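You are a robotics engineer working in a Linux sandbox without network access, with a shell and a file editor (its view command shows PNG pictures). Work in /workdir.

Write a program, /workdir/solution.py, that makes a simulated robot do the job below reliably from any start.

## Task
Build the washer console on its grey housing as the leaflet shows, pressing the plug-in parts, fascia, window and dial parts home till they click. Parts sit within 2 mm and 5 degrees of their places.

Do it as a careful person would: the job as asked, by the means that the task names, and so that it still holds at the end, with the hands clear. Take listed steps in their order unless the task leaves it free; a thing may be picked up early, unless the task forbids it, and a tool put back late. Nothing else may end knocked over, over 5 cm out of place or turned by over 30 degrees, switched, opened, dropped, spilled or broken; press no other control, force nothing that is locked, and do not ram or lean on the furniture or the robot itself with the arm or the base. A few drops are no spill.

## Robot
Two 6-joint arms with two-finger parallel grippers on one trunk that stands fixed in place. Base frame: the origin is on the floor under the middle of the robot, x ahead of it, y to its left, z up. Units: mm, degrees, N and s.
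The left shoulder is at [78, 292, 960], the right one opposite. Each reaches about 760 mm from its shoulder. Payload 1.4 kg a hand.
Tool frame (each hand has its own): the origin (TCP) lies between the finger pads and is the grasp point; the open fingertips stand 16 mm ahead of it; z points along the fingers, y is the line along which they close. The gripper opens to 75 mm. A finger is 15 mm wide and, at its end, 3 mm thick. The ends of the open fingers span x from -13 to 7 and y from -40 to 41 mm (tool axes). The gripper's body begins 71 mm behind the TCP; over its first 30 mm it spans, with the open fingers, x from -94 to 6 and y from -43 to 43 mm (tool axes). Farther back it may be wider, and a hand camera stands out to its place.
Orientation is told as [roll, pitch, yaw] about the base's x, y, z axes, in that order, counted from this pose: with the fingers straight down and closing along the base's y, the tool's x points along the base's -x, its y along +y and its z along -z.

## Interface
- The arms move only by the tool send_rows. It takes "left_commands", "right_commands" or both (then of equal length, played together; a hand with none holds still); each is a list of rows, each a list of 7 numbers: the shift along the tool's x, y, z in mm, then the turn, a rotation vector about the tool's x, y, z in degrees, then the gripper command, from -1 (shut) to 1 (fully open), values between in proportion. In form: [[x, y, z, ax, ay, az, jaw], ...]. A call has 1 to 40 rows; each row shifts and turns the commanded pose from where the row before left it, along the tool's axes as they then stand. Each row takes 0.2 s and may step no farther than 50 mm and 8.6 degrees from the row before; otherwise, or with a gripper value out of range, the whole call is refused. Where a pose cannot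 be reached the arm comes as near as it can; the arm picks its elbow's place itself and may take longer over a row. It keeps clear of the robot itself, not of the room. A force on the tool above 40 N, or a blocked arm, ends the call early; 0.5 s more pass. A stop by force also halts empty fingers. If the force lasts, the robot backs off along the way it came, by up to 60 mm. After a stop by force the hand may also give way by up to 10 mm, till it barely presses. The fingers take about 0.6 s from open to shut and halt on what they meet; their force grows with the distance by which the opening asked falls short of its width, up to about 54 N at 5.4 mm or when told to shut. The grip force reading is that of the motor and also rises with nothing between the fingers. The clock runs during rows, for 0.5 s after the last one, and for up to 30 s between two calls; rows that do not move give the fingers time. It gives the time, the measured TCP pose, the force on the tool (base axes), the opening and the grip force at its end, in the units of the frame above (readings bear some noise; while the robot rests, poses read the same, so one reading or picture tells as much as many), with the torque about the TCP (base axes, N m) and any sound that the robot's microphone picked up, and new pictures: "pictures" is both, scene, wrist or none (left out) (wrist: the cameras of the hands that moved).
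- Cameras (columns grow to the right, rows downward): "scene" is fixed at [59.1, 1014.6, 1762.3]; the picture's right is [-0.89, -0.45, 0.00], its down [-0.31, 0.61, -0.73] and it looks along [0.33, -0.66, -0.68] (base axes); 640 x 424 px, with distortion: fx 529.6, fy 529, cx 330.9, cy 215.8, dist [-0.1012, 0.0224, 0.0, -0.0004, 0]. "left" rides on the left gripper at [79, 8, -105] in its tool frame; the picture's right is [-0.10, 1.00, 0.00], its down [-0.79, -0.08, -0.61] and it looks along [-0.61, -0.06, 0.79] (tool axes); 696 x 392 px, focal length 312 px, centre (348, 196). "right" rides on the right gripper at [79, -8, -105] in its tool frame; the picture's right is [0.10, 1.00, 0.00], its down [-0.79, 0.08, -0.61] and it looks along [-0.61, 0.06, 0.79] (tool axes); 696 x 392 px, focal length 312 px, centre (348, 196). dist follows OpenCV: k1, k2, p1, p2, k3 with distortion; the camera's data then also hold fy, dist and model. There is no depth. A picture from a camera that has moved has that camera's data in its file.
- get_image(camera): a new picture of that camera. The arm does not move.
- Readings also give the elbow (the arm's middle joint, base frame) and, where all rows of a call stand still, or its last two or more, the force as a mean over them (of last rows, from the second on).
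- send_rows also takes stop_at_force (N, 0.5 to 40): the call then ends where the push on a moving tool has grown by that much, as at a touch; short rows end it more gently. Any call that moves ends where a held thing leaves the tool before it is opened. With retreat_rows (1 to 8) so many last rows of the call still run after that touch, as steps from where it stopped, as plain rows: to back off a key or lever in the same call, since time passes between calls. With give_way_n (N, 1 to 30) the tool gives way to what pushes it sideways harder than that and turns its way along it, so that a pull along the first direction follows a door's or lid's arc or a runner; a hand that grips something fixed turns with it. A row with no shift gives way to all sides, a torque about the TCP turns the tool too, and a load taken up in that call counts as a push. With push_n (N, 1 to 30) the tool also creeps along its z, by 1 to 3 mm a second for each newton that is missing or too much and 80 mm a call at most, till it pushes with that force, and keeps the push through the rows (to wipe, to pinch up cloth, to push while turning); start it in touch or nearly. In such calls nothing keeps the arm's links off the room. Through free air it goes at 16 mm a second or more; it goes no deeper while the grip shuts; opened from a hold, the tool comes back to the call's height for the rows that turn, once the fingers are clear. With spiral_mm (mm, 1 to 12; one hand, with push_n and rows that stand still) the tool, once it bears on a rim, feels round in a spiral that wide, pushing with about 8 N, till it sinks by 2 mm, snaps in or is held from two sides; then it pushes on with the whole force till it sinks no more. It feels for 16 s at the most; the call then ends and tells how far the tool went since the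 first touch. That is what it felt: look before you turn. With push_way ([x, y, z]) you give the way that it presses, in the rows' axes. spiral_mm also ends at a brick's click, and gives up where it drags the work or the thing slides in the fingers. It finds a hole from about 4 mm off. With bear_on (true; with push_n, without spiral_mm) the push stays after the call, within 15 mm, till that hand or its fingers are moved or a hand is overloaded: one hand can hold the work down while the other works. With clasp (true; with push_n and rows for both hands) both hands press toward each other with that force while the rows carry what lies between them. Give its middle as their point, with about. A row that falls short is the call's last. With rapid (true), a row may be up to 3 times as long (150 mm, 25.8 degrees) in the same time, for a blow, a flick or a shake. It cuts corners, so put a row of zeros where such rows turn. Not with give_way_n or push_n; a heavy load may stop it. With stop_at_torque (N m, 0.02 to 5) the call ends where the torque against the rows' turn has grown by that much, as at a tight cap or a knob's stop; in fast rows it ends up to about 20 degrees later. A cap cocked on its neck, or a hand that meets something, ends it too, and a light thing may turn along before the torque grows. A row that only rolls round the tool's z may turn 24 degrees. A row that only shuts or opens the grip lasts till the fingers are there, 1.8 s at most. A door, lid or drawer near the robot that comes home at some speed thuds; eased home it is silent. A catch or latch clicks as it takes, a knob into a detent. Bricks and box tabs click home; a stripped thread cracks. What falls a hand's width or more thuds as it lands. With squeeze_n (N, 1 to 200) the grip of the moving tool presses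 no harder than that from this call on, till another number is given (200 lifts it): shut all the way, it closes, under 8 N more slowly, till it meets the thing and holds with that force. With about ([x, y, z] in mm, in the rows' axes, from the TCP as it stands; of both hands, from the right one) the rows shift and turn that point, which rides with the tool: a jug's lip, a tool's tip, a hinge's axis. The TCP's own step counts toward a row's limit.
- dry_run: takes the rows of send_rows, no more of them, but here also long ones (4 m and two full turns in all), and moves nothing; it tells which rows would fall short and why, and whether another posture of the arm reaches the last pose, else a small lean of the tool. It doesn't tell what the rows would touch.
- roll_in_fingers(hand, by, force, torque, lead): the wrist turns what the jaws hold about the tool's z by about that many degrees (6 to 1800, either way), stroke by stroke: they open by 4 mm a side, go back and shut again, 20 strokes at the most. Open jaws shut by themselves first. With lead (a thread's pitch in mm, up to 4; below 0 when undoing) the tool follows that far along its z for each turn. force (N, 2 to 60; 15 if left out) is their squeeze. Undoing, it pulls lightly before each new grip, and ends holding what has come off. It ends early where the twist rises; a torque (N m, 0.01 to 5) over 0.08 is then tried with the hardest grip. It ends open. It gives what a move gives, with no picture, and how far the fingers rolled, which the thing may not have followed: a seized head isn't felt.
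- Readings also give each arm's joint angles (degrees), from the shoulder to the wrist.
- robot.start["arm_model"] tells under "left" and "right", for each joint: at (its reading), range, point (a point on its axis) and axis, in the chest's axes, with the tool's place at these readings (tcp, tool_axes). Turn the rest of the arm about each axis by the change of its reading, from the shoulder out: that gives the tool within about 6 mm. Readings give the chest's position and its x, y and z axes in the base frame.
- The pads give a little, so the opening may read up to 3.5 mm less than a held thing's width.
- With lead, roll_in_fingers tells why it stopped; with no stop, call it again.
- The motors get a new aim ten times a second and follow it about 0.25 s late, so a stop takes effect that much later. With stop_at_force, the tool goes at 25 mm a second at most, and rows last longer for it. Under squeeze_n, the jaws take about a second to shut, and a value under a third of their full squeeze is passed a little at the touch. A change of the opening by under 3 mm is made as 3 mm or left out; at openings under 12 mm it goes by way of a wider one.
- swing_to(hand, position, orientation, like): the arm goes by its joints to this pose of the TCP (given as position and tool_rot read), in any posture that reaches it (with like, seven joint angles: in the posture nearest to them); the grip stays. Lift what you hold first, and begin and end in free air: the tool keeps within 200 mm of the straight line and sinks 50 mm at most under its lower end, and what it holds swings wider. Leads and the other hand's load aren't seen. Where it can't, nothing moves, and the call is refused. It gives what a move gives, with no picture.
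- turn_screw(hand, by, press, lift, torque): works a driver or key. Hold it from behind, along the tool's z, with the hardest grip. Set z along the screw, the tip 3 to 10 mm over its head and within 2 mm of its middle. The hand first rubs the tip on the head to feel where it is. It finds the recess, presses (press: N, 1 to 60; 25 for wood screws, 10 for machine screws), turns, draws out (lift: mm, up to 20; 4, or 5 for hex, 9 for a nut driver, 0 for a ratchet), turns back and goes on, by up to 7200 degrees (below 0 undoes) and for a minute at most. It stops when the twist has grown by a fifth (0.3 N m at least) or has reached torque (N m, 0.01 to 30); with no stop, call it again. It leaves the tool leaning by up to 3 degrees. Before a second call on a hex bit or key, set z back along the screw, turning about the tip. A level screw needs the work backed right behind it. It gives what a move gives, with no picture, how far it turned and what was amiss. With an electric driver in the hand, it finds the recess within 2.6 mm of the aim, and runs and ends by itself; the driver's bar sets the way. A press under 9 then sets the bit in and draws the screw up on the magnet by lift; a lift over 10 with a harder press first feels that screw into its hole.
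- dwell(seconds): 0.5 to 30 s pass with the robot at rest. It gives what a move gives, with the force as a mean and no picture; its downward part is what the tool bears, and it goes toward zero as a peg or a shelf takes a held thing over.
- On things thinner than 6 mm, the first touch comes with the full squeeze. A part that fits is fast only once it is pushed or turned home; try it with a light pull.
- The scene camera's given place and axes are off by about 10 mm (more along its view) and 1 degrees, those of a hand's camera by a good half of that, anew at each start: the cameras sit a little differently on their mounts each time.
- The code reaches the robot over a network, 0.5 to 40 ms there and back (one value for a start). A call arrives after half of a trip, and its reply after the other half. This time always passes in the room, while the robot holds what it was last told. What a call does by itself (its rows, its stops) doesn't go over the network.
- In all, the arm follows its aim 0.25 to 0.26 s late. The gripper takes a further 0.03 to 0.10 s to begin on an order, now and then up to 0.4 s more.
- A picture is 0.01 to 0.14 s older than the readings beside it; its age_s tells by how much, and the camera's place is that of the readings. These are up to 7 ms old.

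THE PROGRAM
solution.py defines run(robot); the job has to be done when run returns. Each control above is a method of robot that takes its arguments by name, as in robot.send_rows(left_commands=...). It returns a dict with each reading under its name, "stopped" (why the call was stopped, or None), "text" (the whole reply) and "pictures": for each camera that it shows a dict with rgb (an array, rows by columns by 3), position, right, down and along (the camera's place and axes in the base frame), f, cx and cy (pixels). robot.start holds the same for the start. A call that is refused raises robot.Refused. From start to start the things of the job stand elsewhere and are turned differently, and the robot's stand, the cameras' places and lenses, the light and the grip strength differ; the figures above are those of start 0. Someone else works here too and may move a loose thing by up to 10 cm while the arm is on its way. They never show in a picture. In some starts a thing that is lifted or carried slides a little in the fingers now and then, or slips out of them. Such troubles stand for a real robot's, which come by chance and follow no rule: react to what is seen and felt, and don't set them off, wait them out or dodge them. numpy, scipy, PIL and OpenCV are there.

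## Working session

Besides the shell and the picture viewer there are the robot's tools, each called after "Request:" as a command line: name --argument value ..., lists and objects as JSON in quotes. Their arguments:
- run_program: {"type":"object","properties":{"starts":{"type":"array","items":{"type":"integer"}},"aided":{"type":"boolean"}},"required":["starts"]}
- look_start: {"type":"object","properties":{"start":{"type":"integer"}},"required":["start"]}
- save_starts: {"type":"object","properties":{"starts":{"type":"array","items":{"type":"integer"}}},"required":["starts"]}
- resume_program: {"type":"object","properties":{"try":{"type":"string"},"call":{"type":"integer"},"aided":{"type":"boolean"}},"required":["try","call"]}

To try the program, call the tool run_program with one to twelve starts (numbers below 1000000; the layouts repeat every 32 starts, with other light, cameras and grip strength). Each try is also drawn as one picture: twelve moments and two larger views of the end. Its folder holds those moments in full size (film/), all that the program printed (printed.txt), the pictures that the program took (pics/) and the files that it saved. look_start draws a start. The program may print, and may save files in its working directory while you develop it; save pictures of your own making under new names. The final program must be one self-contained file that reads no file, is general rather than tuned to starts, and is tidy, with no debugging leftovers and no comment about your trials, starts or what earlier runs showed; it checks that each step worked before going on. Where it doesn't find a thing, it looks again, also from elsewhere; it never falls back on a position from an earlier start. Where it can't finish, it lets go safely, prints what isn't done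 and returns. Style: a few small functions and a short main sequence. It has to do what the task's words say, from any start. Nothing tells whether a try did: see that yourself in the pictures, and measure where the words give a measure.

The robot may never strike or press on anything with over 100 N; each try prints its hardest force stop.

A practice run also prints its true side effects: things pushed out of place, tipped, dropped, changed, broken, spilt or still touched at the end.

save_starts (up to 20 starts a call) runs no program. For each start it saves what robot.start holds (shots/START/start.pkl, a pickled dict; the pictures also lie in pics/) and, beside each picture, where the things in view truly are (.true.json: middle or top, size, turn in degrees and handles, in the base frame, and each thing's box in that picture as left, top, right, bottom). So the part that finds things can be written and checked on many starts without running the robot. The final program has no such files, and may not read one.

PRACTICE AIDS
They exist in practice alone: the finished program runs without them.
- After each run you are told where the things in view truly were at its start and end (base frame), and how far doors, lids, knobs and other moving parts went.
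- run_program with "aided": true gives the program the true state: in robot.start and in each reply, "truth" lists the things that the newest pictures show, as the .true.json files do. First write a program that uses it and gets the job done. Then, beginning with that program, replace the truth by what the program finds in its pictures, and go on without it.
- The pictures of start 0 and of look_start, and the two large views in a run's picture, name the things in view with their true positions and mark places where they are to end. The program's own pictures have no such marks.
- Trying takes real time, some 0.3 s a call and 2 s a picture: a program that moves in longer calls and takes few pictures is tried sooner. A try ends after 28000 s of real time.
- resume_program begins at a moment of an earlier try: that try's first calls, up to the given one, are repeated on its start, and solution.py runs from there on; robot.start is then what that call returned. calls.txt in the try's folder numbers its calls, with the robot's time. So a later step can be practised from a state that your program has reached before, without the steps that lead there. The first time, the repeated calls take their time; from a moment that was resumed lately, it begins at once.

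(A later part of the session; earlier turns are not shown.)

```bash
cd /workdir; cat src/f_plan.py src/g_see.py
```

```text
# ---------------------------------------------------------------- room to move, and plans

ROBOT = Body([box(0, 0, 332, 860, 797, 856), box(0, 0, 130, 400, 700, 1300),
              disc(60, 300, 110, 700, 1000), disc(60, -300, 110, 700, 1000)], np.eye(4))
CORNER, CELLS = np.array([-200, -1000]), np.array([1300, 2000])


def widened(cells, by):
    return cv2.dilate(cells, cv2.getStructuringElement(cv2.MORPH_ELLIPSE, (2 * by + 1, 2 * by + 1)))


def cell_of(points):
    return tuple(np.moveaxis(np.clip((points[..., :2] - CORNER + 0.5).astype(int), 0, CELLS - 1), -1, 0))


def heights(body):
    """The cells under a body, and its height over each."""
    if not np.array_equal(getattr(body, "measured_at", None), body.pose):
        x, y = cell_of(body.corners())
        cells = slice(max(x.min() - 1, 0), x.max() + 2), slice(max(y.min() - 1, 0), y.max() + 2)
        grid = np.stack(np.meshgrid(*[np.arange(n)[s] for n, s in zip(CELLS, cells)], indexing="ij"), -1) + CORNER
        eye = np.r_[grid.mean((0, 1)), 9e4]
        rays = unit(np.c_[grid.reshape(-1, 2), np.full(grid.size // 2, TABLE)] - eye)
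        body.measured_at = body.pose.copy()
        body.heights = cells, (eye[2] + cast([body], eye, rays)[0] * rays[:, 2]).reshape(grid.shape[:2])
    return body.heights


class Relief:
    """How high the things stand over each square millimetre of the table."""

    def __init__(self, bodies):
        self.top = np.full(CELLS, TABLE, np.float32)
        for cells, height in map(heights, [ROBOT, *bodies]):
            self.top[cells] = np.maximum(self.top[cells], height)
        self.widened = functools.cache(functools.partial(widened, self.top))

    def room(self, poses, points, by):
        """For each pose, how far its points stay above all that stands within `by` of them."""
        out = [np.zeros(0)]
        for some in np.split(poses, range(500, len(poses), 500)):
            turns = some[:, :3, :3].transpose(0, 2, 1).astype(np.float32)
            at = points.astype(np.float32) @ turns + some[:, None, :3, 3]
            out.append((at[..., 2] - self.widened(by)[cell_of(at)]).min(1))
        return np.concatenate(out)


def leeway(arm, poses):
    """How many degrees the joints keep from their ends. Spare reach and the wrist's way to the body count too."""
    poses = inv(arm.stand()) @ poses
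    q, wrist = joints(arm.sign, poses), poses[..., :3, 3] - poses[..., :3, :3] @ WRIST_TO_TCP
    off_body = np.maximum(wrist[..., 0] - 234 + 0.5 * lean(poses), np.abs(wrist[..., 1]) - 490) / 3
    bent = q[..., 2] - STRAIGHT
    reach = np.where(bent > 0, (264 + FOREARM) * (1 - np.cos(np.radians(bent / 2))), bent)
    spare = np.minimum(q - arm.flaws[:6] - LOW, HIGH - q + arm.flaws[:6]).min(-1)
    return np.minimum(spare, np.minimum(off_body, 0.75 * reach - 1))


def lean(poses):
    return np.degrees(np.arccos(np.clip(-poses[..., 2, 2], -1, 1)))


def awkwardness(arm, relief, poses, openings, lift=50, gripping=True):
    """A cost for working at each tool pose: inf where the arm can't reach it or the hand would touch something."""
    cost, openings = np.full(len(poses), np.inf), np.broadcast_to(openings, len(poses))
    fair = np.flatnonzero((lean(poses) < 63) & (np.abs(poses[:, 2, 1]) < 0.45) | (not gripping))
    spare = np.minimum(leeway(arm, poses[fair]), leeway(arm, raised(poses[fair], lift)))
    for opening in np.unique(openings):
        chosen = (spare > 1) & (openings[fair] == opening)
        some, (close, sparse) = fair[chosen], hand_points(opening)
        tips, rest = relief.room(poses[some], close, 1), relief.room(poses[some], sparse, 9)
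        cramped = 0.3 * (relief.room(poses[some], close, 3) < 0.5) + 0.3 * np.exp(-tips.clip(0) / 1.5)
        cramped += np.exp(-rest.clip(0) / 6) + 0.5 * np.exp(-spare[chosen] / 8)
        blind = 0.5 * (relief.room(poses[some], np.linspace(arm.mount[:3, 3], 0, 12)[:-3], 3) < 0)
        barely = 3 * ((0.4 - tips).clip(0) + (3.5 - rest).clip(0) / 2 + (3 - spare[chosen]).clip(0))
        cost[some] = np.where((tips > -1.5) & (rest > 0), cramped + blind + barely, np.inf)
    for pose, weight in arm.setbacks:
        apart = (poses - pose)[:, :3] / [0.4, 0.4, 0.4, 25]
        cost += weight * np.exp(-np.sum(apart ** 2, axis=(1, 2)))
    return cost


def has_room(world, arm, place):
    """Whether the arm can bring the part that it holds to `place`."""
    tool, relief = (place @ inv(arm.in_hand))[None], world.relief(arm.held)
    close, sparse = hand_points(round(arm.width))
    return leeway(arm, tool)[0] > -1 and relief.room(tool, close, 0)[0] > -2.5 and relief.room(tool, sparse, 3)[0] > -1


def standing(part):
    """A part's pose when it is moved straight down to the table."""
    return raised(part.pose, TABLE - part.corners()[:, 2].min())


def resting(relief, part):
    """A part's pose when it is moved straight down onto what lies under it."""
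    return raised(part.pose, -relief.room(part.pose[None], part.kind.surface, 0)[0])


def headroom(relief, kind, place):
    """How far above its place a part keeps well clear of all that stands near."""
    return max(kind.entry + 20, 16 + kind.radius / 12 - relief.room(place[None], kind.surface, 6)[0])


@functools.cache
def grasps(kind):
    """The ways to hold a kind of part: the tool's poses in the part's frame, the widths, and a cost for each."""
    found, part = [], Body(kind.solids, np.eye(4))
    for (x, y, z, width, way, depth), spin in itertools.product(kind.grips, (90, -90)[:1 + (kind.turns == 1)]):
        points = np.vstack(hand_points(width + 4))
        for tilt in range(-180, 180, 5):
            pose = shift(x, y, z) @ turn(2, way + spin) @ turn(1, -tilt) @ DOWN @ shift(-1, 0, depth - 16)
            if part.distance(apply(pose, points)).min() > 0.5:
                found.append((pose, width, 0.3 / depth + 0.002 * width))
    return [np.array(column) for column in zip(*found)]


Move = collections.namedtuple("Move", "arm grasp width pick put final cost")


def ways_to_hold(arms, relief, kind, pose, slack):
    """For each arm and grasp: its cost with the part at `pose`, and the part's pose in its best turn about z."""
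    holds, widths, _ = grasps(kind)
    count = kind.turns if abs(pose[2, 2]) > 0.8 else min(kind.turns, 2)
    if count < kind.turns:
        pose = pose @ turn(2, heading((pose[2, 1], -pose[2, 0])))
    turned = np.array([pose @ turn(2, 360 * i / count) for i in range(count)])
    tools, openings = (turned[:, None] @ holds).reshape(-1, 4, 4), np.tile(np.minimum(widths + slack, 75), count)
    lift = max(50, headroom(relief, kind, pose))
    cost = np.hstack([(awkwardness(arm, relief, tools, openings, lift) + (lean(tools) / 90) ** 2).reshape(count, -1)
                      for arm in arms])
    return cost.min(0), turned[cost.argmin(0)]


def free_poses(world, relief, kind, levels):
    """Poses on bare table, spread over the reach of both arms, for a part that lies as in one of the poses `levels`."""
    room = ndimage.distance_transform_edt(((relief.top <= TABLE) & world.bare)[::4, ::4]) * 4
    poses = []
    for x, y, level in itertools.product((260, 380, 500), (-450, -300, -150, 0, 150, 300, 450), levels):
        near = 12 * lattice(range(-5, 6), range(-6, 7)) + (x, y)
        for yaw in range(0, 360 // kind.turns if abs(level[2, 2]) > 0.98 else 360, 30):
            pose = turn(2, yaw) @ shift(*-apply(level, kind.middle)[:2]) @ level
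            free = room[tuple(i // 4 for i in cell_of(near[:, None] + apply(pose, kind.surface[::7])[:, :2]))].min(1)
            if free.max() > 16:
                poses.append(shift(*near[np.argmax(np.minimum(free, 48) - 0.1 * length(near - (x, y)))]) @ pose)
    return np.reshape(poses, (-1, 4, 4))


def places_aside(world, relief, part):
    """Poses on bare table for a part, tilted as it is."""
    poses = free_poses(world, relief, part.kind, [standing(part)])
    count = part.kind.turns if abs(part.pose[2, 2]) > 0.98 else 1
    return np.vstack([poses @ turn(2, 360 * i / count) for i in range(count)])


def pinches(part):
    """Tool poses at a part's grips and all around its top, the widths between the pads there, and a cost for each."""
    points = apply(part.pose, part.kind.surface)
    middle = np.r_[part.middle()[:2], max(points[:, 2].mean(), points[:, 2].max() - 16)]
    if part.name == "board":  # its tall block leaves no room for a finger at the middle
        middle += 24 * part.pose[:3, 0]
    found = [(part.pose @ hold, width, cost - 0.5) for hold, width, cost in zip(*grasps(part.kind))]
    for yaw, roll, leaning in itertools.product(range(0, 360, 15), range(-20, 21, 10), range(-30, 56, 5)):
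        tool = shift(*middle) @ turn(2, heading(part.pose[:3, 0]) + yaw) @ turn(0, roll) @ turn(1, -leaning)
        tool = tool @ DOWN @ shift(-1, 0, -16)
        x, y, z = apply(inv(tool), points).T
        for depth in (-3, 0, 3, 6):
            held, near = (y[(np.abs(x) < 8) & (z < ahead + depth)] for ahead in (15, 20))
            if len(held) and np.ptp(near) < min(69, np.ptp(held) + 3):
                flat = min(np.mean(held < held.min() + 1), np.mean(held > held.max() - 1))
                cost = np.ptp(held) / 30 + abs(roll) / 20 - depth / 12 - flat ** 0.5
                found.append((tool @ shift(0, (held.min() + held.max()) / 2, depth), round(np.ptp(held)), cost))
    return [np.array(column) for column in zip(*found)]


def rough_move(world, part):
    """A move, if any, that only brings a part to a better spot, held across its middle in any way that the hand can.

    A long part that stands on its edge is set down tipped, so that it comes to lie flat.
    """
    relief, (tools, widths, skew) = world.relief(part), pinches(part)
    openings, tip = np.minimum(widths + 9, 75), -42 * np.round(part.pose[2, 1] / 1.7) * part.kind.long
    cost = np.array([awkwardness(arm, relief, tools, openings) + skew for arm in world.arms])
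    puts = places_aside(world, relief, Thing(part.name, part.pose @ turn(0, tip)))
    ranked = np.c_[np.unravel_index(np.argsort(cost, axis=None), cost.shape)][:np.isfinite(cost).sum()]
    clear = ((side, number) for side, number in ranked
             if part.distance(apply(tools[number], hand_points(openings[number])[0])).min() > 0.5)
    for side, number in itertools.islice(clear, 60):
        arm, grasp = world.arms[side], inv(part.pose) @ tools[number]
        worth = awkwardness(arm, relief, puts @ grasp, openings[number], gripping=not tip)
        worth += np.abs(length(puts[:, :2, 3] - [60, 300 * arm.sign]) - 380) / 150
        if np.isfinite(worth.min(initial=np.inf)):
            return Move(arm, grasp, widths[number], part.pose, puts[worth.argmin()], False, cost[side, number])
    return None


def next_move(world, part, goal):
    """The first move on the best way to `goal`, if any: straight there, or to a bare spot for a new grip."""
    kind, arms = part.kind, world.arms
    relief = world.relief(part)
    holds, widths, grasp_cost = grasps(kind)
    first, picks = ways_to_hold(arms, relief, kind, part.pose, 9)
    to_go, puts = ways_to_hold(arms, relief, kind, raised(goal, kind.loose), 4)
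    to_go, final = 2 * to_go + np.tile(grasp_cost, 2), np.ones(len(first), bool)
    levels = [raised(rest, TABLE) for rest in kind.rests]
    if (first + to_go).min() > 1.5 and len(stops := free_poses(world, relief, kind, levels)):
        cost, poses = (np.array(a) for a in zip(*[ways_to_hold(arms, relief, kind, stop, 9) for stop in stops]))
        detour = np.array([length(stop[:3, 3] - part.middle()) + length((stop - goal)[:3, 3]) for stop in stops]) / 3000
        for _ in range(4):
            through = cost + ((cost + to_go).min(1) + 1 + detour)[:, None] + np.tile(grasp_cost, 2)
            better = np.flatnonzero(through.min(0) < to_go)
            to_go[better], final[better] = through.min(0)[better], False
            puts[better] = poses[through.argmin(0)[better], better]
    best = np.argmin(first + to_go)
    if not np.isfinite(first[best] + to_go[best]):
        return rough_move(world, part)
    side, number = divmod(best, len(holds))
    return Move(arms[side], holds[number], widths[number], picks[best], puts[best], final[best], first[best])


def way_to_poke(world, part, point):
    """The arm, its pose and the opening with which the fingertips press best on the top of a part."""
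    relief, top = world.relief(part), apply(part.pose, (*point, part.kind.height))
    width = part.kind.grips[0][3] if part.kind.turns == ROUND else min(grip[3] for grip in part.kind.grips)
    opening = round(min(0.68 * width, width - 10))
    tools = np.array([hand_pose(top, yaw, leaning) @ shift(-1 - 5 * np.sign(leaning), 0, -16)
                      for yaw in range(0, 360, 15) for leaning in range(-20, 50, 10)])
    cost = np.array([awkwardness(arm, relief, tools, opening) + (lean(tools) / 60) ** 2 for arm in world.arms])
    if not np.isfinite(cost.min()):
        raise Trouble(f"no way to press the {part.name}")
    side, number = np.unravel_index(cost.argmin(), cost.shape)
    return world.arms[side], tools[number], opening


def way_to_drag(world, part):
    """The arm, its pose and the pull, if any, with which the shut fingers draw a part to a better spot."""
    relief, middle = world.relief(part), part.middle()
    arm = world.arms[int(middle[1] < 0)]
    outward = middle[:2] - [60, 300 * arm.sign]
    size = np.max((part.corners() - middle)[:, :2] @ unit(outward))
    ways = lattice((8, 5, 2, -3, -8, -14), range(-20, 21, 10), range(0, 75, 5), range(-90, 91, 15))
    tools = np.array([shift(*middle) @ turn(2, heading(outward)) @ hand_pose((size + beyond, 0, 0), yaw, leaning)
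                      @ turn(2, spin) @ shift(-1, 0, -16) for beyond, yaw, leaning, spin in ways])
    tools[:, 2, 3] -= Relief([part]).room(tools, hand_points(6)[0], 0)
    trouble = functools.partial(awkwardness, arm, relief, openings=6, lift=30, gripping=False)
    cost = trouble(tools) - ways[:, 0] / 8 + np.abs(ways[:, 2:]).sum(1) / 300
    tools, cost = tools[np.isfinite(cost)], cost[np.isfinite(cost)]
    pulls = [apply(turn(2, way), (-70 * unit(outward) @ np.eye(2, 3))) for way in range(0, 360, 20)]
    for pull in sorted(pulls, key=lambda pull: abs(length(outward + pull[:2]) - 400)) if len(tools) else ():
        steps = np.array([shift(*pull * share) for share in np.linspace(0.15, 1, 7)])
        on_way, at_end = (relief.room(steps @ part.pose, part.kind.surface, by) for by in (1, 12))
        if world.table[cell_of(middle + 1.4 * pull)] and min(*on_way, at_end[-1]) > -1:
            total = cost + np.max([trouble(step @ tools) for step in steps], axis=0)
            if np.isfinite(total.min()):
                return arm, tools[total.argmin()], pull
    return None


def hand_pose(position, yaw=0, leaning=0):
    return shift(*position) @ turn(2, yaw) @ turn(1, -leaning) @ DOWN


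def ready_pose(arm, way, out=330, z=900):
    """The hand over the table, `out` from the arm's foot along the heading `way`."""
    return shift(60, 300 * arm.sign) @ turn(2, way) @ hand_pose((out, 0, z))


def route(arm, relief, stations, slack):
    """Poses through the stations, by the joints' shortest way, lifted over what stands there. None if it can't be."""
    stand = arm.stand()
    angles = joints(arm.sign, inv(stand) @ np.array(stations))
    path = stand @ np.array([links(arm.sign, q)[-1] for a, b in itertools.pairwise(angles)
                             for q in np.linspace(a, b, int(np.abs(b - a).max() / 2.5) + 2)])
    close, sparse = hand_points(round(arm.width))
    points = np.vstack([close[::5], sparse] + ([apply(arm.in_hand, skin(arm.held.solids, 15))] if arm.held else []))
    margin = 20 + (arm.held.kind.radius / 8 if arm.held else 0)
    lift = ndimage.maximum_filter1d((margin - relief.room(path, points, 18)).clip(0, 170), 5)
    for _ in range(14):
        lifted = path + lift[:, None, None] * (shift(z=1) - np.eye(4))
        lift *= np.where(leeway(arm, lifted) > -3, 1, 0.87)
    if np.any(relief.room(lifted[2:-2], points, 6 - slack // 2) < 4) or np.any(leeway(arm, lifted[2:]) < -6 - slack):
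        return None
    rise, sink = ([lifted[end]] * 2 * int(lift[end] > 0) for end in (0, -1))
    return [*rise, *lifted[:-1:3], lifted[-1], *sink, stations[-1]]


def clear_route(world, arm, pose, slacks=(0,)):
    """Poses that take the hand to `pose` over the things and clear of the other arm. Slack lessens the margins."""
    other, here, relief = world.other(arm), arm.tool(), world.relief(arm.held)
    ways = [-arm.sign * joints(arm.sign, end)[0] for end in (arm.told, pose)]
    detours = [[], [ready_pose(arm, np.mean(ways), 380)]]
    detours += [[ready_pose(arm, way, out, z) for way in ways] for out, z in ((380, 900), (260, 940), (450, 940))]
    for slack, by_way_of in itertools.product(slacks, detours):
        path, least = route(arm, relief, [here, *by_way_of, pose], slack), min(15, arm.gap(here, other) - 3) - 3 * slack
        if path and min(arm.gap(step, other) for step in path) > least and arm.can_follow(path):
            return path
    raise Trouble(f"no clear way for the {arm.side} arm")


def travel(world, arm, pose):
    """Takes the hand to a pose. The other arm goes out of the way first, unless it holds something."""
    other = world.other(arm)
    for order in () if other.held else ([other], [arm, other]):
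        with contextlib.suppress(Trouble):
            for each in order:
                park(world, each)
            break
    if length((arm.tool() - pose)[:3, 3]) > 80:
        arm.drift = np.eye(4)
    arm.glide(clear_route(world, arm, pose, (0, 6) if arm.held else (0,)))


def park(world, arm):
    pose = ready_pose(arm, 50 * arm.sign, 280, 920)
    if length((arm.tool() - pose)[:3, 3]) > 30:
        arm.drift = np.eye(4)
        arm.glide(clear_route(world, arm, pose, (0, 6)))


def viewpoints(world, arm, point, ups, outs=(120, 150, 190, 240, 300, 380)):
    """Poses of the hand, clear of the things, in which its camera shows a point; and the camera's places."""
    eyes = point + [apply(turn(2, way), (out, 0, up)) for way, out, up in lattice(range(0, 360, 15), outs, ups)]
    stances = [hand_pose((0, 0, 0), yaw, leaning) @ shift(*-arm.mount[:3, 3])
               for yaw, leaning in lattice(range(-36, 37, 12), range(-20, 51, 10))]
    poses = np.array([shift(*eye) @ turn(2, heading(point - eye)) for eye in eyes])[:, None] @ stances
    poses, eyes = poses.reshape(-1, 4, 4), np.repeat(eyes, len(stances), axis=0)
    x, y, z = np.einsum("nji,nj->in", (poses @ arm.mount)[:, :3, :3], point - eyes)
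    across, down = np.abs(x / z), y / z
    in_picture = (across < 0.8) & (down > -0.42) & (down < np.clip(across - 0.35, -0.15, 0.3))
    fair, relief = np.flatnonzero(in_picture & (leeway(arm, poses) > 6)), world.relief(world.other(arm).held)
    fair = fair[relief.room(poses[fair], np.vstack(hand_points(8))[::3], 20) > 25]
    fair = fair[np.argsort(across[fair])]
    return poses[fair], eyes[fair]


def watch_poses(world, arm, holder, place):
    """Poses from which `arm` sees well, from the side, how the other arm's load meets its place, the best first."""
    part, work = holder.held, place @ inv(holder.in_hand)
    marks = apply(raised(place, part.kind.entry), part.kind.foot)
    bodies = [thing for thing in world.things if thing is not part]
    bodies += [Body(finger_solids(holder.width) + PALM, raised(work, part.kind.entry)),
               Body(part.solids, raised(place, part.kind.entry))]
    poses, eyes = viewpoints(world, arm, marks.mean(0), (115, 150, 200))
    sights, own = marks.mean(0) - eyes, unit(marks.mean(0) - (work @ holder.mount)[:3, 3])
    worth = length(np.cross(unit(sights), own)) * length(unit(sights)[:, :2]) ** 0.5 / length(sights)
    found = {}
    for number in np.argsort(-worth, kind="stable"):
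        if len(found) > 2 and worth[number] < max(seen for seen, _ in found.values()):
            break
        eye, to = tuple(eyes[number]), marks - eyes[number]
        if eye not in found and min(arm.gap(poses[number], holder, raised(work, up)) for up in (0, 50)) > 25:
            shown = cast(bodies, eyes[number], unit(to))[0] > length(to) - 2 * part.kind.foot_size
            found[eye] = worth[number] * (shown.mean() + 0.1), poses[number]
    return [pose for _, pose in sorted(found.values(), key=lambda pair: -pair[0])]


# ---------------------------------------------------------------- keeping track of the things

HAND_DOUBT = np.array([1.5, 1.5, 1.5, 0.3, 0.3, 0.3])
GRIP_DOUBT = np.array([1.2, 0.4, 0.8, 1, 3, 1])


class World:
    """The arms, the things, and where the table has been seen bare."""

    def __init__(self, robot):
        self.arms = [Arm(robot, side) for side in ("left", "right")]
        self.things, self.table, self.bare = [], np.zeros(CELLS, bool), np.zeros(CELLS, bool)

    def other(self, arm):
        return self.arms[arm is self.arms[0]]

    def named(self, name):
        return [thing for thing in self.things if thing.name == name]

    def relief(self, without):
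        return Relief([thing for thing in self.things if thing is not without])

    def group(self, thing):
        """A thing and all that is built onto it."""
        return [thing] + [each for part in self.things if part.host is thing for each in self.group(part)]

    def freedom(self, thing):
        """How a thing may differ from what is known of it."""
        for arm in self.arms:
            if arm.held is thing:
                return Free([thing], GRIP_DOUBT, arm.tool())
        seated = np.r_[0.3, 0.3, 0.4, np.full(3, 10 / thing.kind.radius)]
        return Free(self.group(thing), seated if thing.host else lying_doubt(thing), shift(*thing.middle()))


def lying_doubt(thing):
    swing = 60 / thing.kind.radius
    if thing.name == "board":
        return np.array([2, 2, 2, 3, 3, swing])
    if thing.corners()[:, 2].min() > TABLE + 5:
        return np.array([2, 2, 2, 0.7, 0.7, swing])
    return np.array([2, 2, 0.1, swing / 10, swing / 10, swing])


def in_sight(view, thing, far=600):
    points = apply(thing.pose, thing.kind.skin)
    return np.any(view.shows(view.project(points), -10) & (length(points - view.pose[:3, 3]) < far))


def outlines_in(view, things, hands=()):
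    seen = [thing for thing in things if in_sight(view, thing)]
    bodies = seen + list(hands)
    outlines = [Outline(view, body, [other for other in bodies if other is not body] + [ROBOT]) for body in bodies]
    return [outline for outline in outlines if len(outline.local) > 3]


def observe(world, arms, depths=(0,)):
    """Takes a picture with each arm, and fits the hands and the things in sight. Gives the outlines.

    A camera tells distance poorly, so the fit may set out from several `depths` along the first one's line of sight.
    """
    views, hands = [arm.look() for arm in arms], [Body(finger_solids(arm.width), arm.tool()) for arm in arms]
    things = [thing for thing in world.things if not thing.kind.rough]
    before, fits = {body: body.pose for body in views + hands + things}, []
    for depth in depths:
        set_poses(before)
        frees = [Free([view, hand] + [arm.held] * bool(arm.held), HAND_DOUBT, hand.pose)
                 for arm, view, hand in zip(arms, views, hands)]
        frees += [world.freedom(thing) for thing in things if any(in_sight(view, thing) for view in views)]
        for body in frees[0].owners:
            body.pose = shift(*depth * unit((before[hands[0]] - before[views[0]])[:3, 3])) @ body.pose
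        for reaches in ((8, 6), (5, 4), (3, 2, 2)):
            outlines = [outline for view, own in zip(views, hands)
                        for outline in outlines_in(view, things, [hand for hand in hands if hand is not own])]
            fit(outlines, frees, reaches)
        fits.append((support(outlines) - 0.005 * bool(depth), {body: body.pose for body in before}, outlines))
    _, poses, outlines = max(fits, key=lambda each: each[0])
    set_poses(poses)
    for arm, hand in zip(arms, hands):
        arm.drift = hand.pose @ inv(arm.tool_at(arm.q, arm.play))
        if arm.held:
            arm.in_hand = inv(hand.pose) @ arm.held.pose
    return outlines


def set_poses(poses):
    for body, pose in poses.items():
        body.pose = pose


def support(outlines, thing=None):
    """How well the pictures bear out that a thing, or all in sight, is where it is thought to be, from 0 to 1."""
    own = [outline for outline in outlines if thing in (None, outline.body)]
    return sum(outline.support() * len(outline.local) for outline in own) / (4 + sum(len(o.local) for o in own))


def refit(views, thing, doubt, frame, others):
    """Fits one thing to the edges in some views. Gives its support."""
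    near = [body for body in others
            if not isinstance(body, Thing) or length(body.middle() - thing.middle()) < body.kind.radius + 80]
    free = Free([thing], doubt, frame)
    for reaches in ((5, 4, 3), (3, 2, 2)):
        outlines = [Outline(view, thing, near) for view in views]
        fit(outlines, [free], reaches)
    return support(outlines, thing)


def best_guess(world, arms, thing, guesses, doubt, frame):
    """Fits a thing to the arms' last views from each guess. Keeps the best, favouring the first; gives its support."""
    others = [other for other in world.things if other is not thing] + [arm.hand() for arm in arms[1:] and arms]
    fits = []
    for thing.pose in guesses:
        fits.append((refit([arm.view for arm in arms], thing, doubt, frame, others) - 0.05 * bool(fits), thing.pose))
    found, thing.pose = max(fits, key=lambda pair: pair[0])
    return found
```

```bash
cd /workdir; cat src/h_calib.py src/i_find.py
```

```text
# ---------------------------------------------------------------- calibration

FLAW_DOUBT = np.array([0.3, 0.35, 0.3, 2.3, 1.1, 1.6, 0.5, 0.8, 0.8, 0.8, 0.35])


def find_mount(arm, views):
    """Finds the camera's place on the hand from where the fingers show in its views."""
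    tool, nominal = shift(z=3000) @ DOWN, usual_mount(arm.sign)
    fingers = [Body(finger_solids(view.width), tool) for view in views]
    for view in views:
        view.pose = tool @ nominal
    free, best = Free(views, np.array([6, 6, 6, 0.4, 0.4, 0.4]), tool @ shift(*nominal[:3, 3])), (0, None)
    for back in range(-15, 16, 5):
        free.nudge(np.r_[back * nominal[:3, 2], 0, 0, 0] - free.value)
        pixels, share = best_shift(Outline(views[0], fingers[0], riders=False), 40)
        best = max(best, (share, tuple(free.value[:3] - nominal[:3, :2] @ pixels * (95 - back) / views[0].focal[0])))
    free.nudge(np.r_[best[1], 0, 0, 0] - free.value)
    for reaches in ((10, 8, 6), (4, 3, 2, 2)):
        fit([Outline(view, body, riders=False) for view, body in zip(views, fingers)], [free], reaches)
    arm.mount = inv(tool) @ views[0].pose
    for view in views:
        arm.place(view)


class Flaws:
    """Lets the flaws of an arm's joints change in a fit, and its views with them."""

    def __init__(self, arm, views):
        self.arm, self.views = arm, [view for view in views if view.arm is arm]
        self.sigma, self.value = FLAW_DOUBT, arm.flaws.copy()

    def tools(self, step):
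        kept = self.arm.flaws.copy()
        self.arm.flaws += step
        poses = [self.arm.tool_at(view.q, view.play) for view in self.views]
        self.arm.flaws = kept
        return poses

    def nudge(self, step):
        for view, before, after in zip(self.views, self.tools(0), self.tools(step)):
            view.pose = after @ inv(before) @ view.pose
        self.value = self.value + step
        self.arm.flaws += step

    def motions(self):
        now, *nudged = (self.tools(step) for step in np.eye(12, 11, -1) * 0.01)
        return {view: np.array([untwist(tools[i] @ inv(now[i])) for tools in nudged]).T * 100
                for i, view in enumerate(self.views)}


def blobs(view):
    """The things that stand alone on the table: their pixels, and their hues and sizes."""
    odd = (unlike(cv2.GaussianBlur(view.hues, (0, 0), 1), BLUE_TOP) > 0.3).astype(np.uint8)
    _, labels, boxes, middles = cv2.connectedComponentsWithStats(cv2.morphologyEx(odd, cv2.MORPH_OPEN, np.ones((3, 3))))
    far = length(view.on_level(middles, TABLE) - view.pose[:3, 3])
    size = np.sqrt(boxes[:, 4]) * far / view.focal[0]
    whole = view.shows(boxes[:, :2], 1) & view.shows(boxes[:, :2] + boxes[:, 2:4], 0)
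    alone = np.flatnonzero(whole & (size > 11) & (far < 650))
    looks = [[*view.hues[labels == i].mean(0)[:2], np.log(size[i])] for i in alone]
    return middles[alone], np.reshape(looks, (-1, 3))


def align(arms, views):
    """Finds the joints' flaws roughly, so that like blobs of different views come to lie at the same places."""
    pixels, looks = zip(*map(blobs, views))
    source, looks = np.repeat(np.arange(len(views)), [len(some) for some in pixels]), np.vstack(looks)
    a, b = np.nonzero(source[:, None] < source)
    alike = np.exp(-0.5 * length((looks[a] - looks[b]) / ([0.1, 0.06, 0.2] + np.abs(looks[a]) * [0.2, 0.2, 0])) ** 2)
    frees = [Flaws(arm, views) for arm in arms]
    for spread in np.geomspace(60, 4, 16):
        points = np.vstack([view.on_level(some, TABLE + 10) for view, some in zip(views, pixels)])
        slope = np.vstack([view.rays(some) / view.rays(some)[:, 2:] for view, some in zip(views, pixels)])
        J = np.zeros((len(points), 3, 22))
        for free, columns in zip(frees, (slice(0, 11), slice(11, 22))):
            for view, M in free.motions().items():
                own = source == views.index(view)
                J[own, :, columns] = M[:3] + np.cross(np.radians(M[3:].T), points[own, None]).transpose(0, 2, 1)
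        J -= slope[:, :, None] * J[:, 2:]
        miss, rate = points[a] - points[b], J[a] - J[b]
        weight = alike * np.exp(-0.5 * (length(miss) / spread) ** 2) / (3 * spread ** 2)
        prior = np.tile(FLAW_DOUBT, 2) ** -2.0
        H = np.einsum("n,nij,nik->jk", weight, rate, rate) + np.diag(prior)
        g = np.einsum("n,nij,ni->j", weight, rate, miss) + prior * np.concatenate([free.value for free in frees])
        for free, step in zip(frees, np.split(np.linalg.solve(H, -g), 2)):
            free.nudge(step)


# ---------------------------------------------------------------- finding things

FOUND = 0.24  # the least score of a thing that is truly there


class Scan:
    """A view made ready for searching: how far each pixel sees, and how odd it looks for what is known to be there."""

    def __init__(self, view, known):
        self.view, self.eye, self.known = view, view.pose[:3, 3], []
        pixels = np.stack(np.meshgrid(*map(np.arange, view.size)), -1)
        self.rays = view.rays(pixels.reshape(-1, 2)).reshape(*pixels.shape[:2], 3).astype(np.float32)
        self.depth = cast([], self.eye, self.rays.reshape(-1, 3))[0].reshape(self.rays.shape[:2]).astype(np.float32)
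        self.odd = unlike(view.hues, BLUE_TOP).astype(np.float32)
        hidden = cast([*view.carried(), ROBOT], self.eye, self.rays[2::4, 2::4].reshape(-1, 3))[2] >= 0
        hidden = cv2.resize(hidden.reshape(self.depth[2::4, 2::4].shape).astype(np.uint8), view.size)
        self.depth[widened(hidden, 8) > 0] = 0
        for thing in known:
            self.add(thing)

    def add(self, thing):
        """Takes a thing as known. Nothing is looked for on things that aren't modelled closely."""
        self.known.append(thing)
        at = self.view.project(thing.corners())
        low, high = (np.clip(end, 0, self.view.size).astype(int) for end in (at.min(0) - 8, at.max(0) + 10))
        part = slice(low[1], high[1]), slice(low[0], high[0])
        rays, depth, odd = self.rays[part], self.depth[part], self.odd[part]
        if odd.size and in_sight(self.view, thing, 2000):
            far, colour, which = (a.reshape(*odd.shape, -1) for a in cast([thing], self.eye, rays.reshape(-1, 3)))
            on = ((which[..., 0] == 0) & (far[..., 0] < depth)).astype(np.uint8)
            if thing.kind.rough:
                depth[widened(on, 7) > 0] = 0
            else:
                unexplained = ndimage.minimum_filter(unlike(self.view.hues[part], colour, thing.kind.vague), 3)
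                depth[on > 0], odd[on > 0] = far[on > 0, 0], 0.8 * unexplained[on > 0]
                odd[widened(on, 2) > on] *= 0.4

    def gain(self, points, colour=None, vague=1):
        """How odd the points look, less how unlike a colour; and which of them the view shows."""
        at, to = self.view.project(points), points - self.eye
        shown = self.view.shows(at, 0) & (to @ self.view.pose[:3, 2] > 30) & (length(to) < sample(self.depth, at) + 4)
        wrong = 0 if colour is None else unlike(sample(self.view.hues, at), colour, vague)
        return (sample(self.odd, at) - wrong) * shown, shown

    def worth(self, point):
        """How much the view counts for a place."""
        to = point - self.eye
        return np.abs(to[..., 2]) / length(to) * np.minimum(300 / length(to), 1) ** 2

    def match(self, thing, shifts):
        """For each shift of a thing: the gain over its outline, in square mm, and the area shown."""
        at, far = self.view.project(thing.corners()), length(thing.middle() - self.eye)
        stride = max(np.sqrt(np.prod(np.ptp(at, axis=0)) / 300), 0.8)
        grid = np.mgrid[tuple(slice(low, high, stride) for low, high in zip(at.min(0), at.max(0)))].reshape(2, -1).T
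        rays = self.view.rays(grid)
        depth, colour, which = cast([thing] + (self.known if thing.solids[0].clear else []), self.eye, rays)
        if not (on := which == 0).any():
            return np.zeros((2, len(shifts)))
        area = (stride * far / self.view.focal[0]) ** 2 * (rays @ self.view.pose[:3, 2]) ** 3
        points = self.eye + rays[on] * depth[on, None] + shifts[:, None]
        return np.array(self.gain(points, colour[on], thing.kind.vague)) @ area[on]


def fused(scans, points, *colour):
    """The mean gain at the points over all scans that show them, and how well they are shown."""
    total, weight = np.zeros((2,) + points.shape[:-1], np.float32)
    for scan in scans:
        gain, shown = scan.gain(points, *colour)
        total += gain * scan.worth(points)
        weight += shown * scan.worth(points)
    return total / (weight + 0.05), weight


def candidates(scans, kind, points, usable, count, by_colour):
    """Where on a grid of 2 mm the pictures show the colour and the size of a kind: places and headings."""
    total, (long, wide) = np.zeros(usable.shape, np.float32), np.ptp(kind.solids[0].corners[:, :2], axis=0)
    colour = kind.colour * (1 if kind.large else SIDE_LIGHT ** 0.5) if by_colour else None
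    total[usable] = fused(scans, points[usable], colour, kind.vague)[0]
    total = total if kind.large else total.clip(0)
    span = np.arange(-int(kind.radius / 2) - 5, int(kind.radius / 2) + 6) * 2
    offsets, fits = np.dstack(np.meshgrid(span, span, indexing="ij")), []
    yaws = np.arange(0, 180, 3 if kind.large else 20 if long > wide + 15 else 180)
    for yaw in yaws:
        outside = (np.abs(offsets @ turn(2, yaw)[:2, :2]) - np.array([long, wide]) / 2).max(-1)
        inside, around = outside < 0, np.abs(outside - 5) < 5
        weight = 0.7 if kind.large else 0.3 if by_colour else inside.sum() / around.sum()
        fits.append(cv2.filter2D(total, -1, inside - weight * around, borderType=cv2.BORDER_CONSTANT))
    best = np.max(fits, axis=0)
    peaks = np.argwhere((best == ndimage.maximum_filter(best, 9)) & (best > 0.15 * best.max()) & (best > 1))
    peaks = sorted(map(tuple, peaks), key=lambda peak: -best[peak])[:2 if kind.large else count]
    return [(peak, yaws[np.argmax([fitted[peak] for fitted in fits])]) for peak in peaks]


def merit(scans, thing, shifts):
    """For each shift of a thing, its mean gain and its mean area in the scans."""
    weight = np.array([scan.worth(thing.middle()) for scan in scans])
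    return np.tensordot(weight / weight.sum(), [scan.match(thing, shifts) for scan in scans], 1)


def explained(scans, thing):
    """How well a thing's outline and colours explain what is odd in the scans, from 0 to 1."""
    gain, area = merit(scans, thing, np.zeros((1, 3)))[:, 0]
    return max(gain / (area + 20), 0) ** 0.5


def turn_by_pin(scans, housing):
    """Turns the bare housing half round if its pin shows at the other end."""
    pin, red = lattice(range(-4, 5, 2), range(-4, 5, 2), (8, 11, 14)) + (*PIN, 0), np.multiply(KEY_COLOURS["red"], 0.7)
    poses = housing.pose, housing.pose @ turn(2, 180)
    here, there = (fused(scans, apply(pose, pin), red)[0].clip(0).mean() for pose in poses)
    housing.pose = poses[bool(there > here + 0.01)]


def refined(scans, thing, known, doubt=None, expected=0):
    """Fits a thing to the edges in the scans. Gives its score, in which colours count less where it is expected."""
    views, fits = [scan.view for scan in scans], []
    for _ in range(2):
        if thing.kind is KINDS["housing"]:
            turn_by_pin(scans, thing)
        if thing.kind.rough:
            snap(views, thing, known)
        edges = refit(views, thing, lying_doubt(thing) if doubt is None else doubt, shift(*thing.middle()), known)
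        fits.append((max(explained(scans, thing), expected) * (edges + 0.3 * thing.kind.rough), thing.pose))
        if not thing.kind.long or not (by := slid([Outline(view, thing, known) for view in views], thing)):
            break
        thing.pose = thing.pose @ shift(by)
    score, thing.pose = max(fits, key=lambda pair: pair[0])
    return score


def likely_poses(scans, sought, place, rest):
    """Gains and things: how a thing that lies tilted as `rest` fills best what looks odd about `place`."""
    kind = sought.kind
    shifts = lattice(range(-3, 4), range(-3, 4), [0]) * np.clip(kind.radius / 8, 1.7, 3)
    step = 180 if kind.large else 10 if kind.radius > 25 else 20
    yaws = np.arange(0, 360 / (kind.turns if abs(rest[2, 2]) > 0.98 else 1), step)
    things = [Thing(sought.name, place @ turn(2, yaw) @ rest, kind) for yaw in yaws]
    gains = np.array([merit(scans, thing, shifts)[0] for thing in things])
    if np.abs(farthest := shifts[gains.max(0).argmax()]).max() == shifts.max() and gains.max() > 0:
        things = [Thing(thing.name, shift(*1.5 * farthest) @ thing.pose, kind) for thing in things]
        gains = np.array([merit(scans, thing, shifts)[0] for thing in things])
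    return [(gains[i].max(), Thing(sought.name, shift(*shifts[gains[i].argmax()]) @ things[i].pose, kind))
            for i in np.argsort(-gains.max(1))[:3]]


def best_pose(scans, sought, place, heading_seen, known, thorough):
    """The best fit of a kind of thing near a place: its score and the thing."""
    kind = sought.kind
    around = place + UP * min(kind.height, 12) + 0.6 * kind.radius * lattice((-1, 0, 1), (-1, 0, 1), [0])
    seen = [scan.gain(around[None], kind.colour)[1].mean() * scan.worth(place) for scan in scans]
    scans = [scans[i] for i in np.argsort(seen)[::-1][:4] if seen[i] > 0.2 * max(seen)]
    tried = [(gain, 1 if rest is kind.rests[0] else 0.85, thing)
             for rest in (kind.all_rests if sought.fallen else kind.rests) if scans
             for gain, thing in likely_poses(scans, sought, shift(*place) @ turn(2, heading_seen), rest)]
    fits = [(likely * refined(scans, thing, known), thing)
            for gain, likely, thing in tried if gain > max(0, 0.7 * max(each[0] for each in tried))]
    for score, thing in sorted(fits, key=lambda pair: -pair[0])[:thorough * (2 - kind.large)]:
        if score > 0.02 and may_lean(score, thing, known):
            fits.append(best_lean(scans, thing, known))
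        if score > 0.15 and abs(thing.pose[2, 2]) < 0.98:
            body = shift(*apply(thing.pose, kind.solids[0].middle))
            twin = Thing(thing.name, body @ turn(2, 180) @ inv(body) @ thing.pose, kind)
            fits.append((0.85 * refined(scans, twin, known), twin))
    return max(fits, key=lambda pair: pair[0], default=(0, None))


def may_lean(score, thing, known):
    """Whether a part fits poorly and lies close to another thing."""
    poor, surface = score < (FOUND + 0.1 if thing.kind.large else 0.45), apply(thing.pose, thing.kind.surface)
    return poor and bool(thing.kind.grips) and any(other.distance(surface).min() < 6 for other in known)


def best_lean(scans, thing, known, expected=0):
    """The best fit of a part that may lean on another thing: its score and the part."""
    relief, tried, large = Relief(known), [], thing.kind.large
    shifts = lattice(range(-2, 3), range(-2, 3), [0]) * (4 if large else 2)
    frame = shift(*thing.middle()) @ turn(2, heading(thing.pose[:3, 0]))
    steepness = np.minimum(45 / np.ptp(apply(inv(frame), thing.corners()), axis=0)[[1, 0, 2]], 1)
    tilts = [apply(turn(2, way), (tilt, 0, 0)) * steepness
             for way, tilt in lattice(range(0, 360, 45), (15, 35, 60)[:2 + large])]
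    for tilt in tilts + [np.zeros(3)] * large:
        guess = Thing(thing.name, frame @ twist(np.r_[0, 0, 0, tilt]) @ inv(frame) @ thing.pose)
        guess.pose = resting(relief, guess)
        gains = merit(scans, guess, shifts)[0]
        guess.pose = shift(*shifts[gains.argmax()]) @ guess.pose
        tried.append((gains.max(), guess))
    fits = [(0.85 * refined(scans, guess, known, np.array([2, 2, 2, 8, 8, 8]) * (1 + large), expected), guess)
            for _, guess in sorted(tried, key=lambda pair: -pair[0])[:4]]
    return max(fits, key=lambda pair: pair[0])


def fits_in(world, scans, sought, area, by_colour, thorough):
    """Scores and things: where in an area some like-sized things may be, the likeliest first."""
    known, large = scans[0].known, sought[0].kind.large
    grid = np.dstack(np.meshgrid(*[np.arange(a, b, 2.0) for a, b in zip(*area)], indexing="ij"))
    under = Relief([thing for thing in known if not (large or thing.kind.rough)])
    floor = np.dstack([grid, ndimage.median_filter(under.top[cell_of(grid)], 5)])
    usable = world.table[cell_of(grid)] & (large or fused(scans, floor + 5 * UP)[0] > 0.2)
    counts = collections.Counter(thing.name for thing in sought)
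    fits = [best_pose(scans, thing, floor[cell] + lift * UP, yaw, known, thorough)
            for thing in {thing.name: thing for thing in sought}.values() for lift in thing.kind.lifts
            for cell, yaw in candidates(scans, thing.kind, floor + (lift + thing.kind.level) * UP, usable,
                                        counts[thing.name] + 3, by_colour)]
    return sorted(fits, key=lambda pair: -pair[0])


def search_once(world, scans, names, area, by_colour=True, thorough=False):
    """Adds to the world those of some like-sized things that it finds in an area. Gives the names left."""
    found, left = [], list(names)
    for score, thing in fits_in(world, scans, [Thing(name, np.eye(4)) for name in names], area, by_colour, thorough):
        if score > FOUND and thing.name in left and not any(overlap(thing, other) for other in found):
            found.append(thing)
            left.remove(thing.name)
    world.things += found
    for scan, thing in itertools.product(scans, found):
        scan.add(thing)
    return left


def search(world, scans, names, area):
    """Looks for the large things one by one, then for the small ones as long as any turn up. Gives the names left."""
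    large = sorted((name for name in names if KINDS[name].large), key=lambda name: -KINDS[name].bulk)
    missing = [name for name in large if search_once(world, scans, [name], area)]
    small, before = [name for name in names if name not in large], []
    while small and small != before:
        before = small
        for by_colour, thorough in ((True, False), (True, True), (False, True)):
            if small == before:
                small = search_once(world, scans, small, area, by_colour, thorough)
    return missing + small


def overlap(a, b):
    return min(a.distance(b.middle()[None])[0], b.distance(a.middle()[None])[0]) < 2


def map_table(world, scans):
    """Notes where the table top is, and where it is bare."""
    grid = lattice(*[np.arange(0, n, 4) + c for n, c in zip(CELLS, CORNER)], [TABLE]).reshape(*CELLS // 4, 3)
    odd, weight = fused(scans, grid)
    bare = cv2.morphologyEx(((odd < 0.4) & (weight > 0.05)).astype(np.uint8), cv2.MORPH_OPEN, np.ones((5, 5)))
    _, labels, sizes, _ = cv2.connectedComponentsWithStats(bare)
    wide = np.argwhere(np.isin(labels, 1 + np.flatnonzero(sizes[1:, 4] > 0.1 * sizes[1:, 4].max())))
    corners = cv2.boxPoints(cv2.minAreaRect(wide[:, ::-1].astype(np.int32)))
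    table = cv2.fillConvexPoly(np.zeros_like(bare), corners.astype(np.int32), 1)
    world.table, world.bare = (np.kron(cells, np.ones((4, 4))) > 0
                               for cells in (cv2.erode(table, np.ones((5, 5))), bare & table))


def adjust(world, views):
    """Fits the joints' flaws and the things to all the views at once."""
    things = [thing for thing in world.things if not thing.kind.rough]
    for reaches in ((6, 5, 4), (4, 3, 3), (3, 2, 2)):
        frees = [Flaws(arm, views) for arm in world.arms]
        frees += [Free([thing], lying_doubt(thing) * [8, 8, 1, 1, 1, 8], shift(*thing.middle())) for thing in things]
        frees += [Free([view], np.array([0.4, 0.4, 0.4, 0.1, 0.1, 0.1]), view.pose) for view in views]
        fit([outline for view in views for outline in outlines_in(view, things)], frees, reaches)
        for view in views:
            view.arm.place(view)
```

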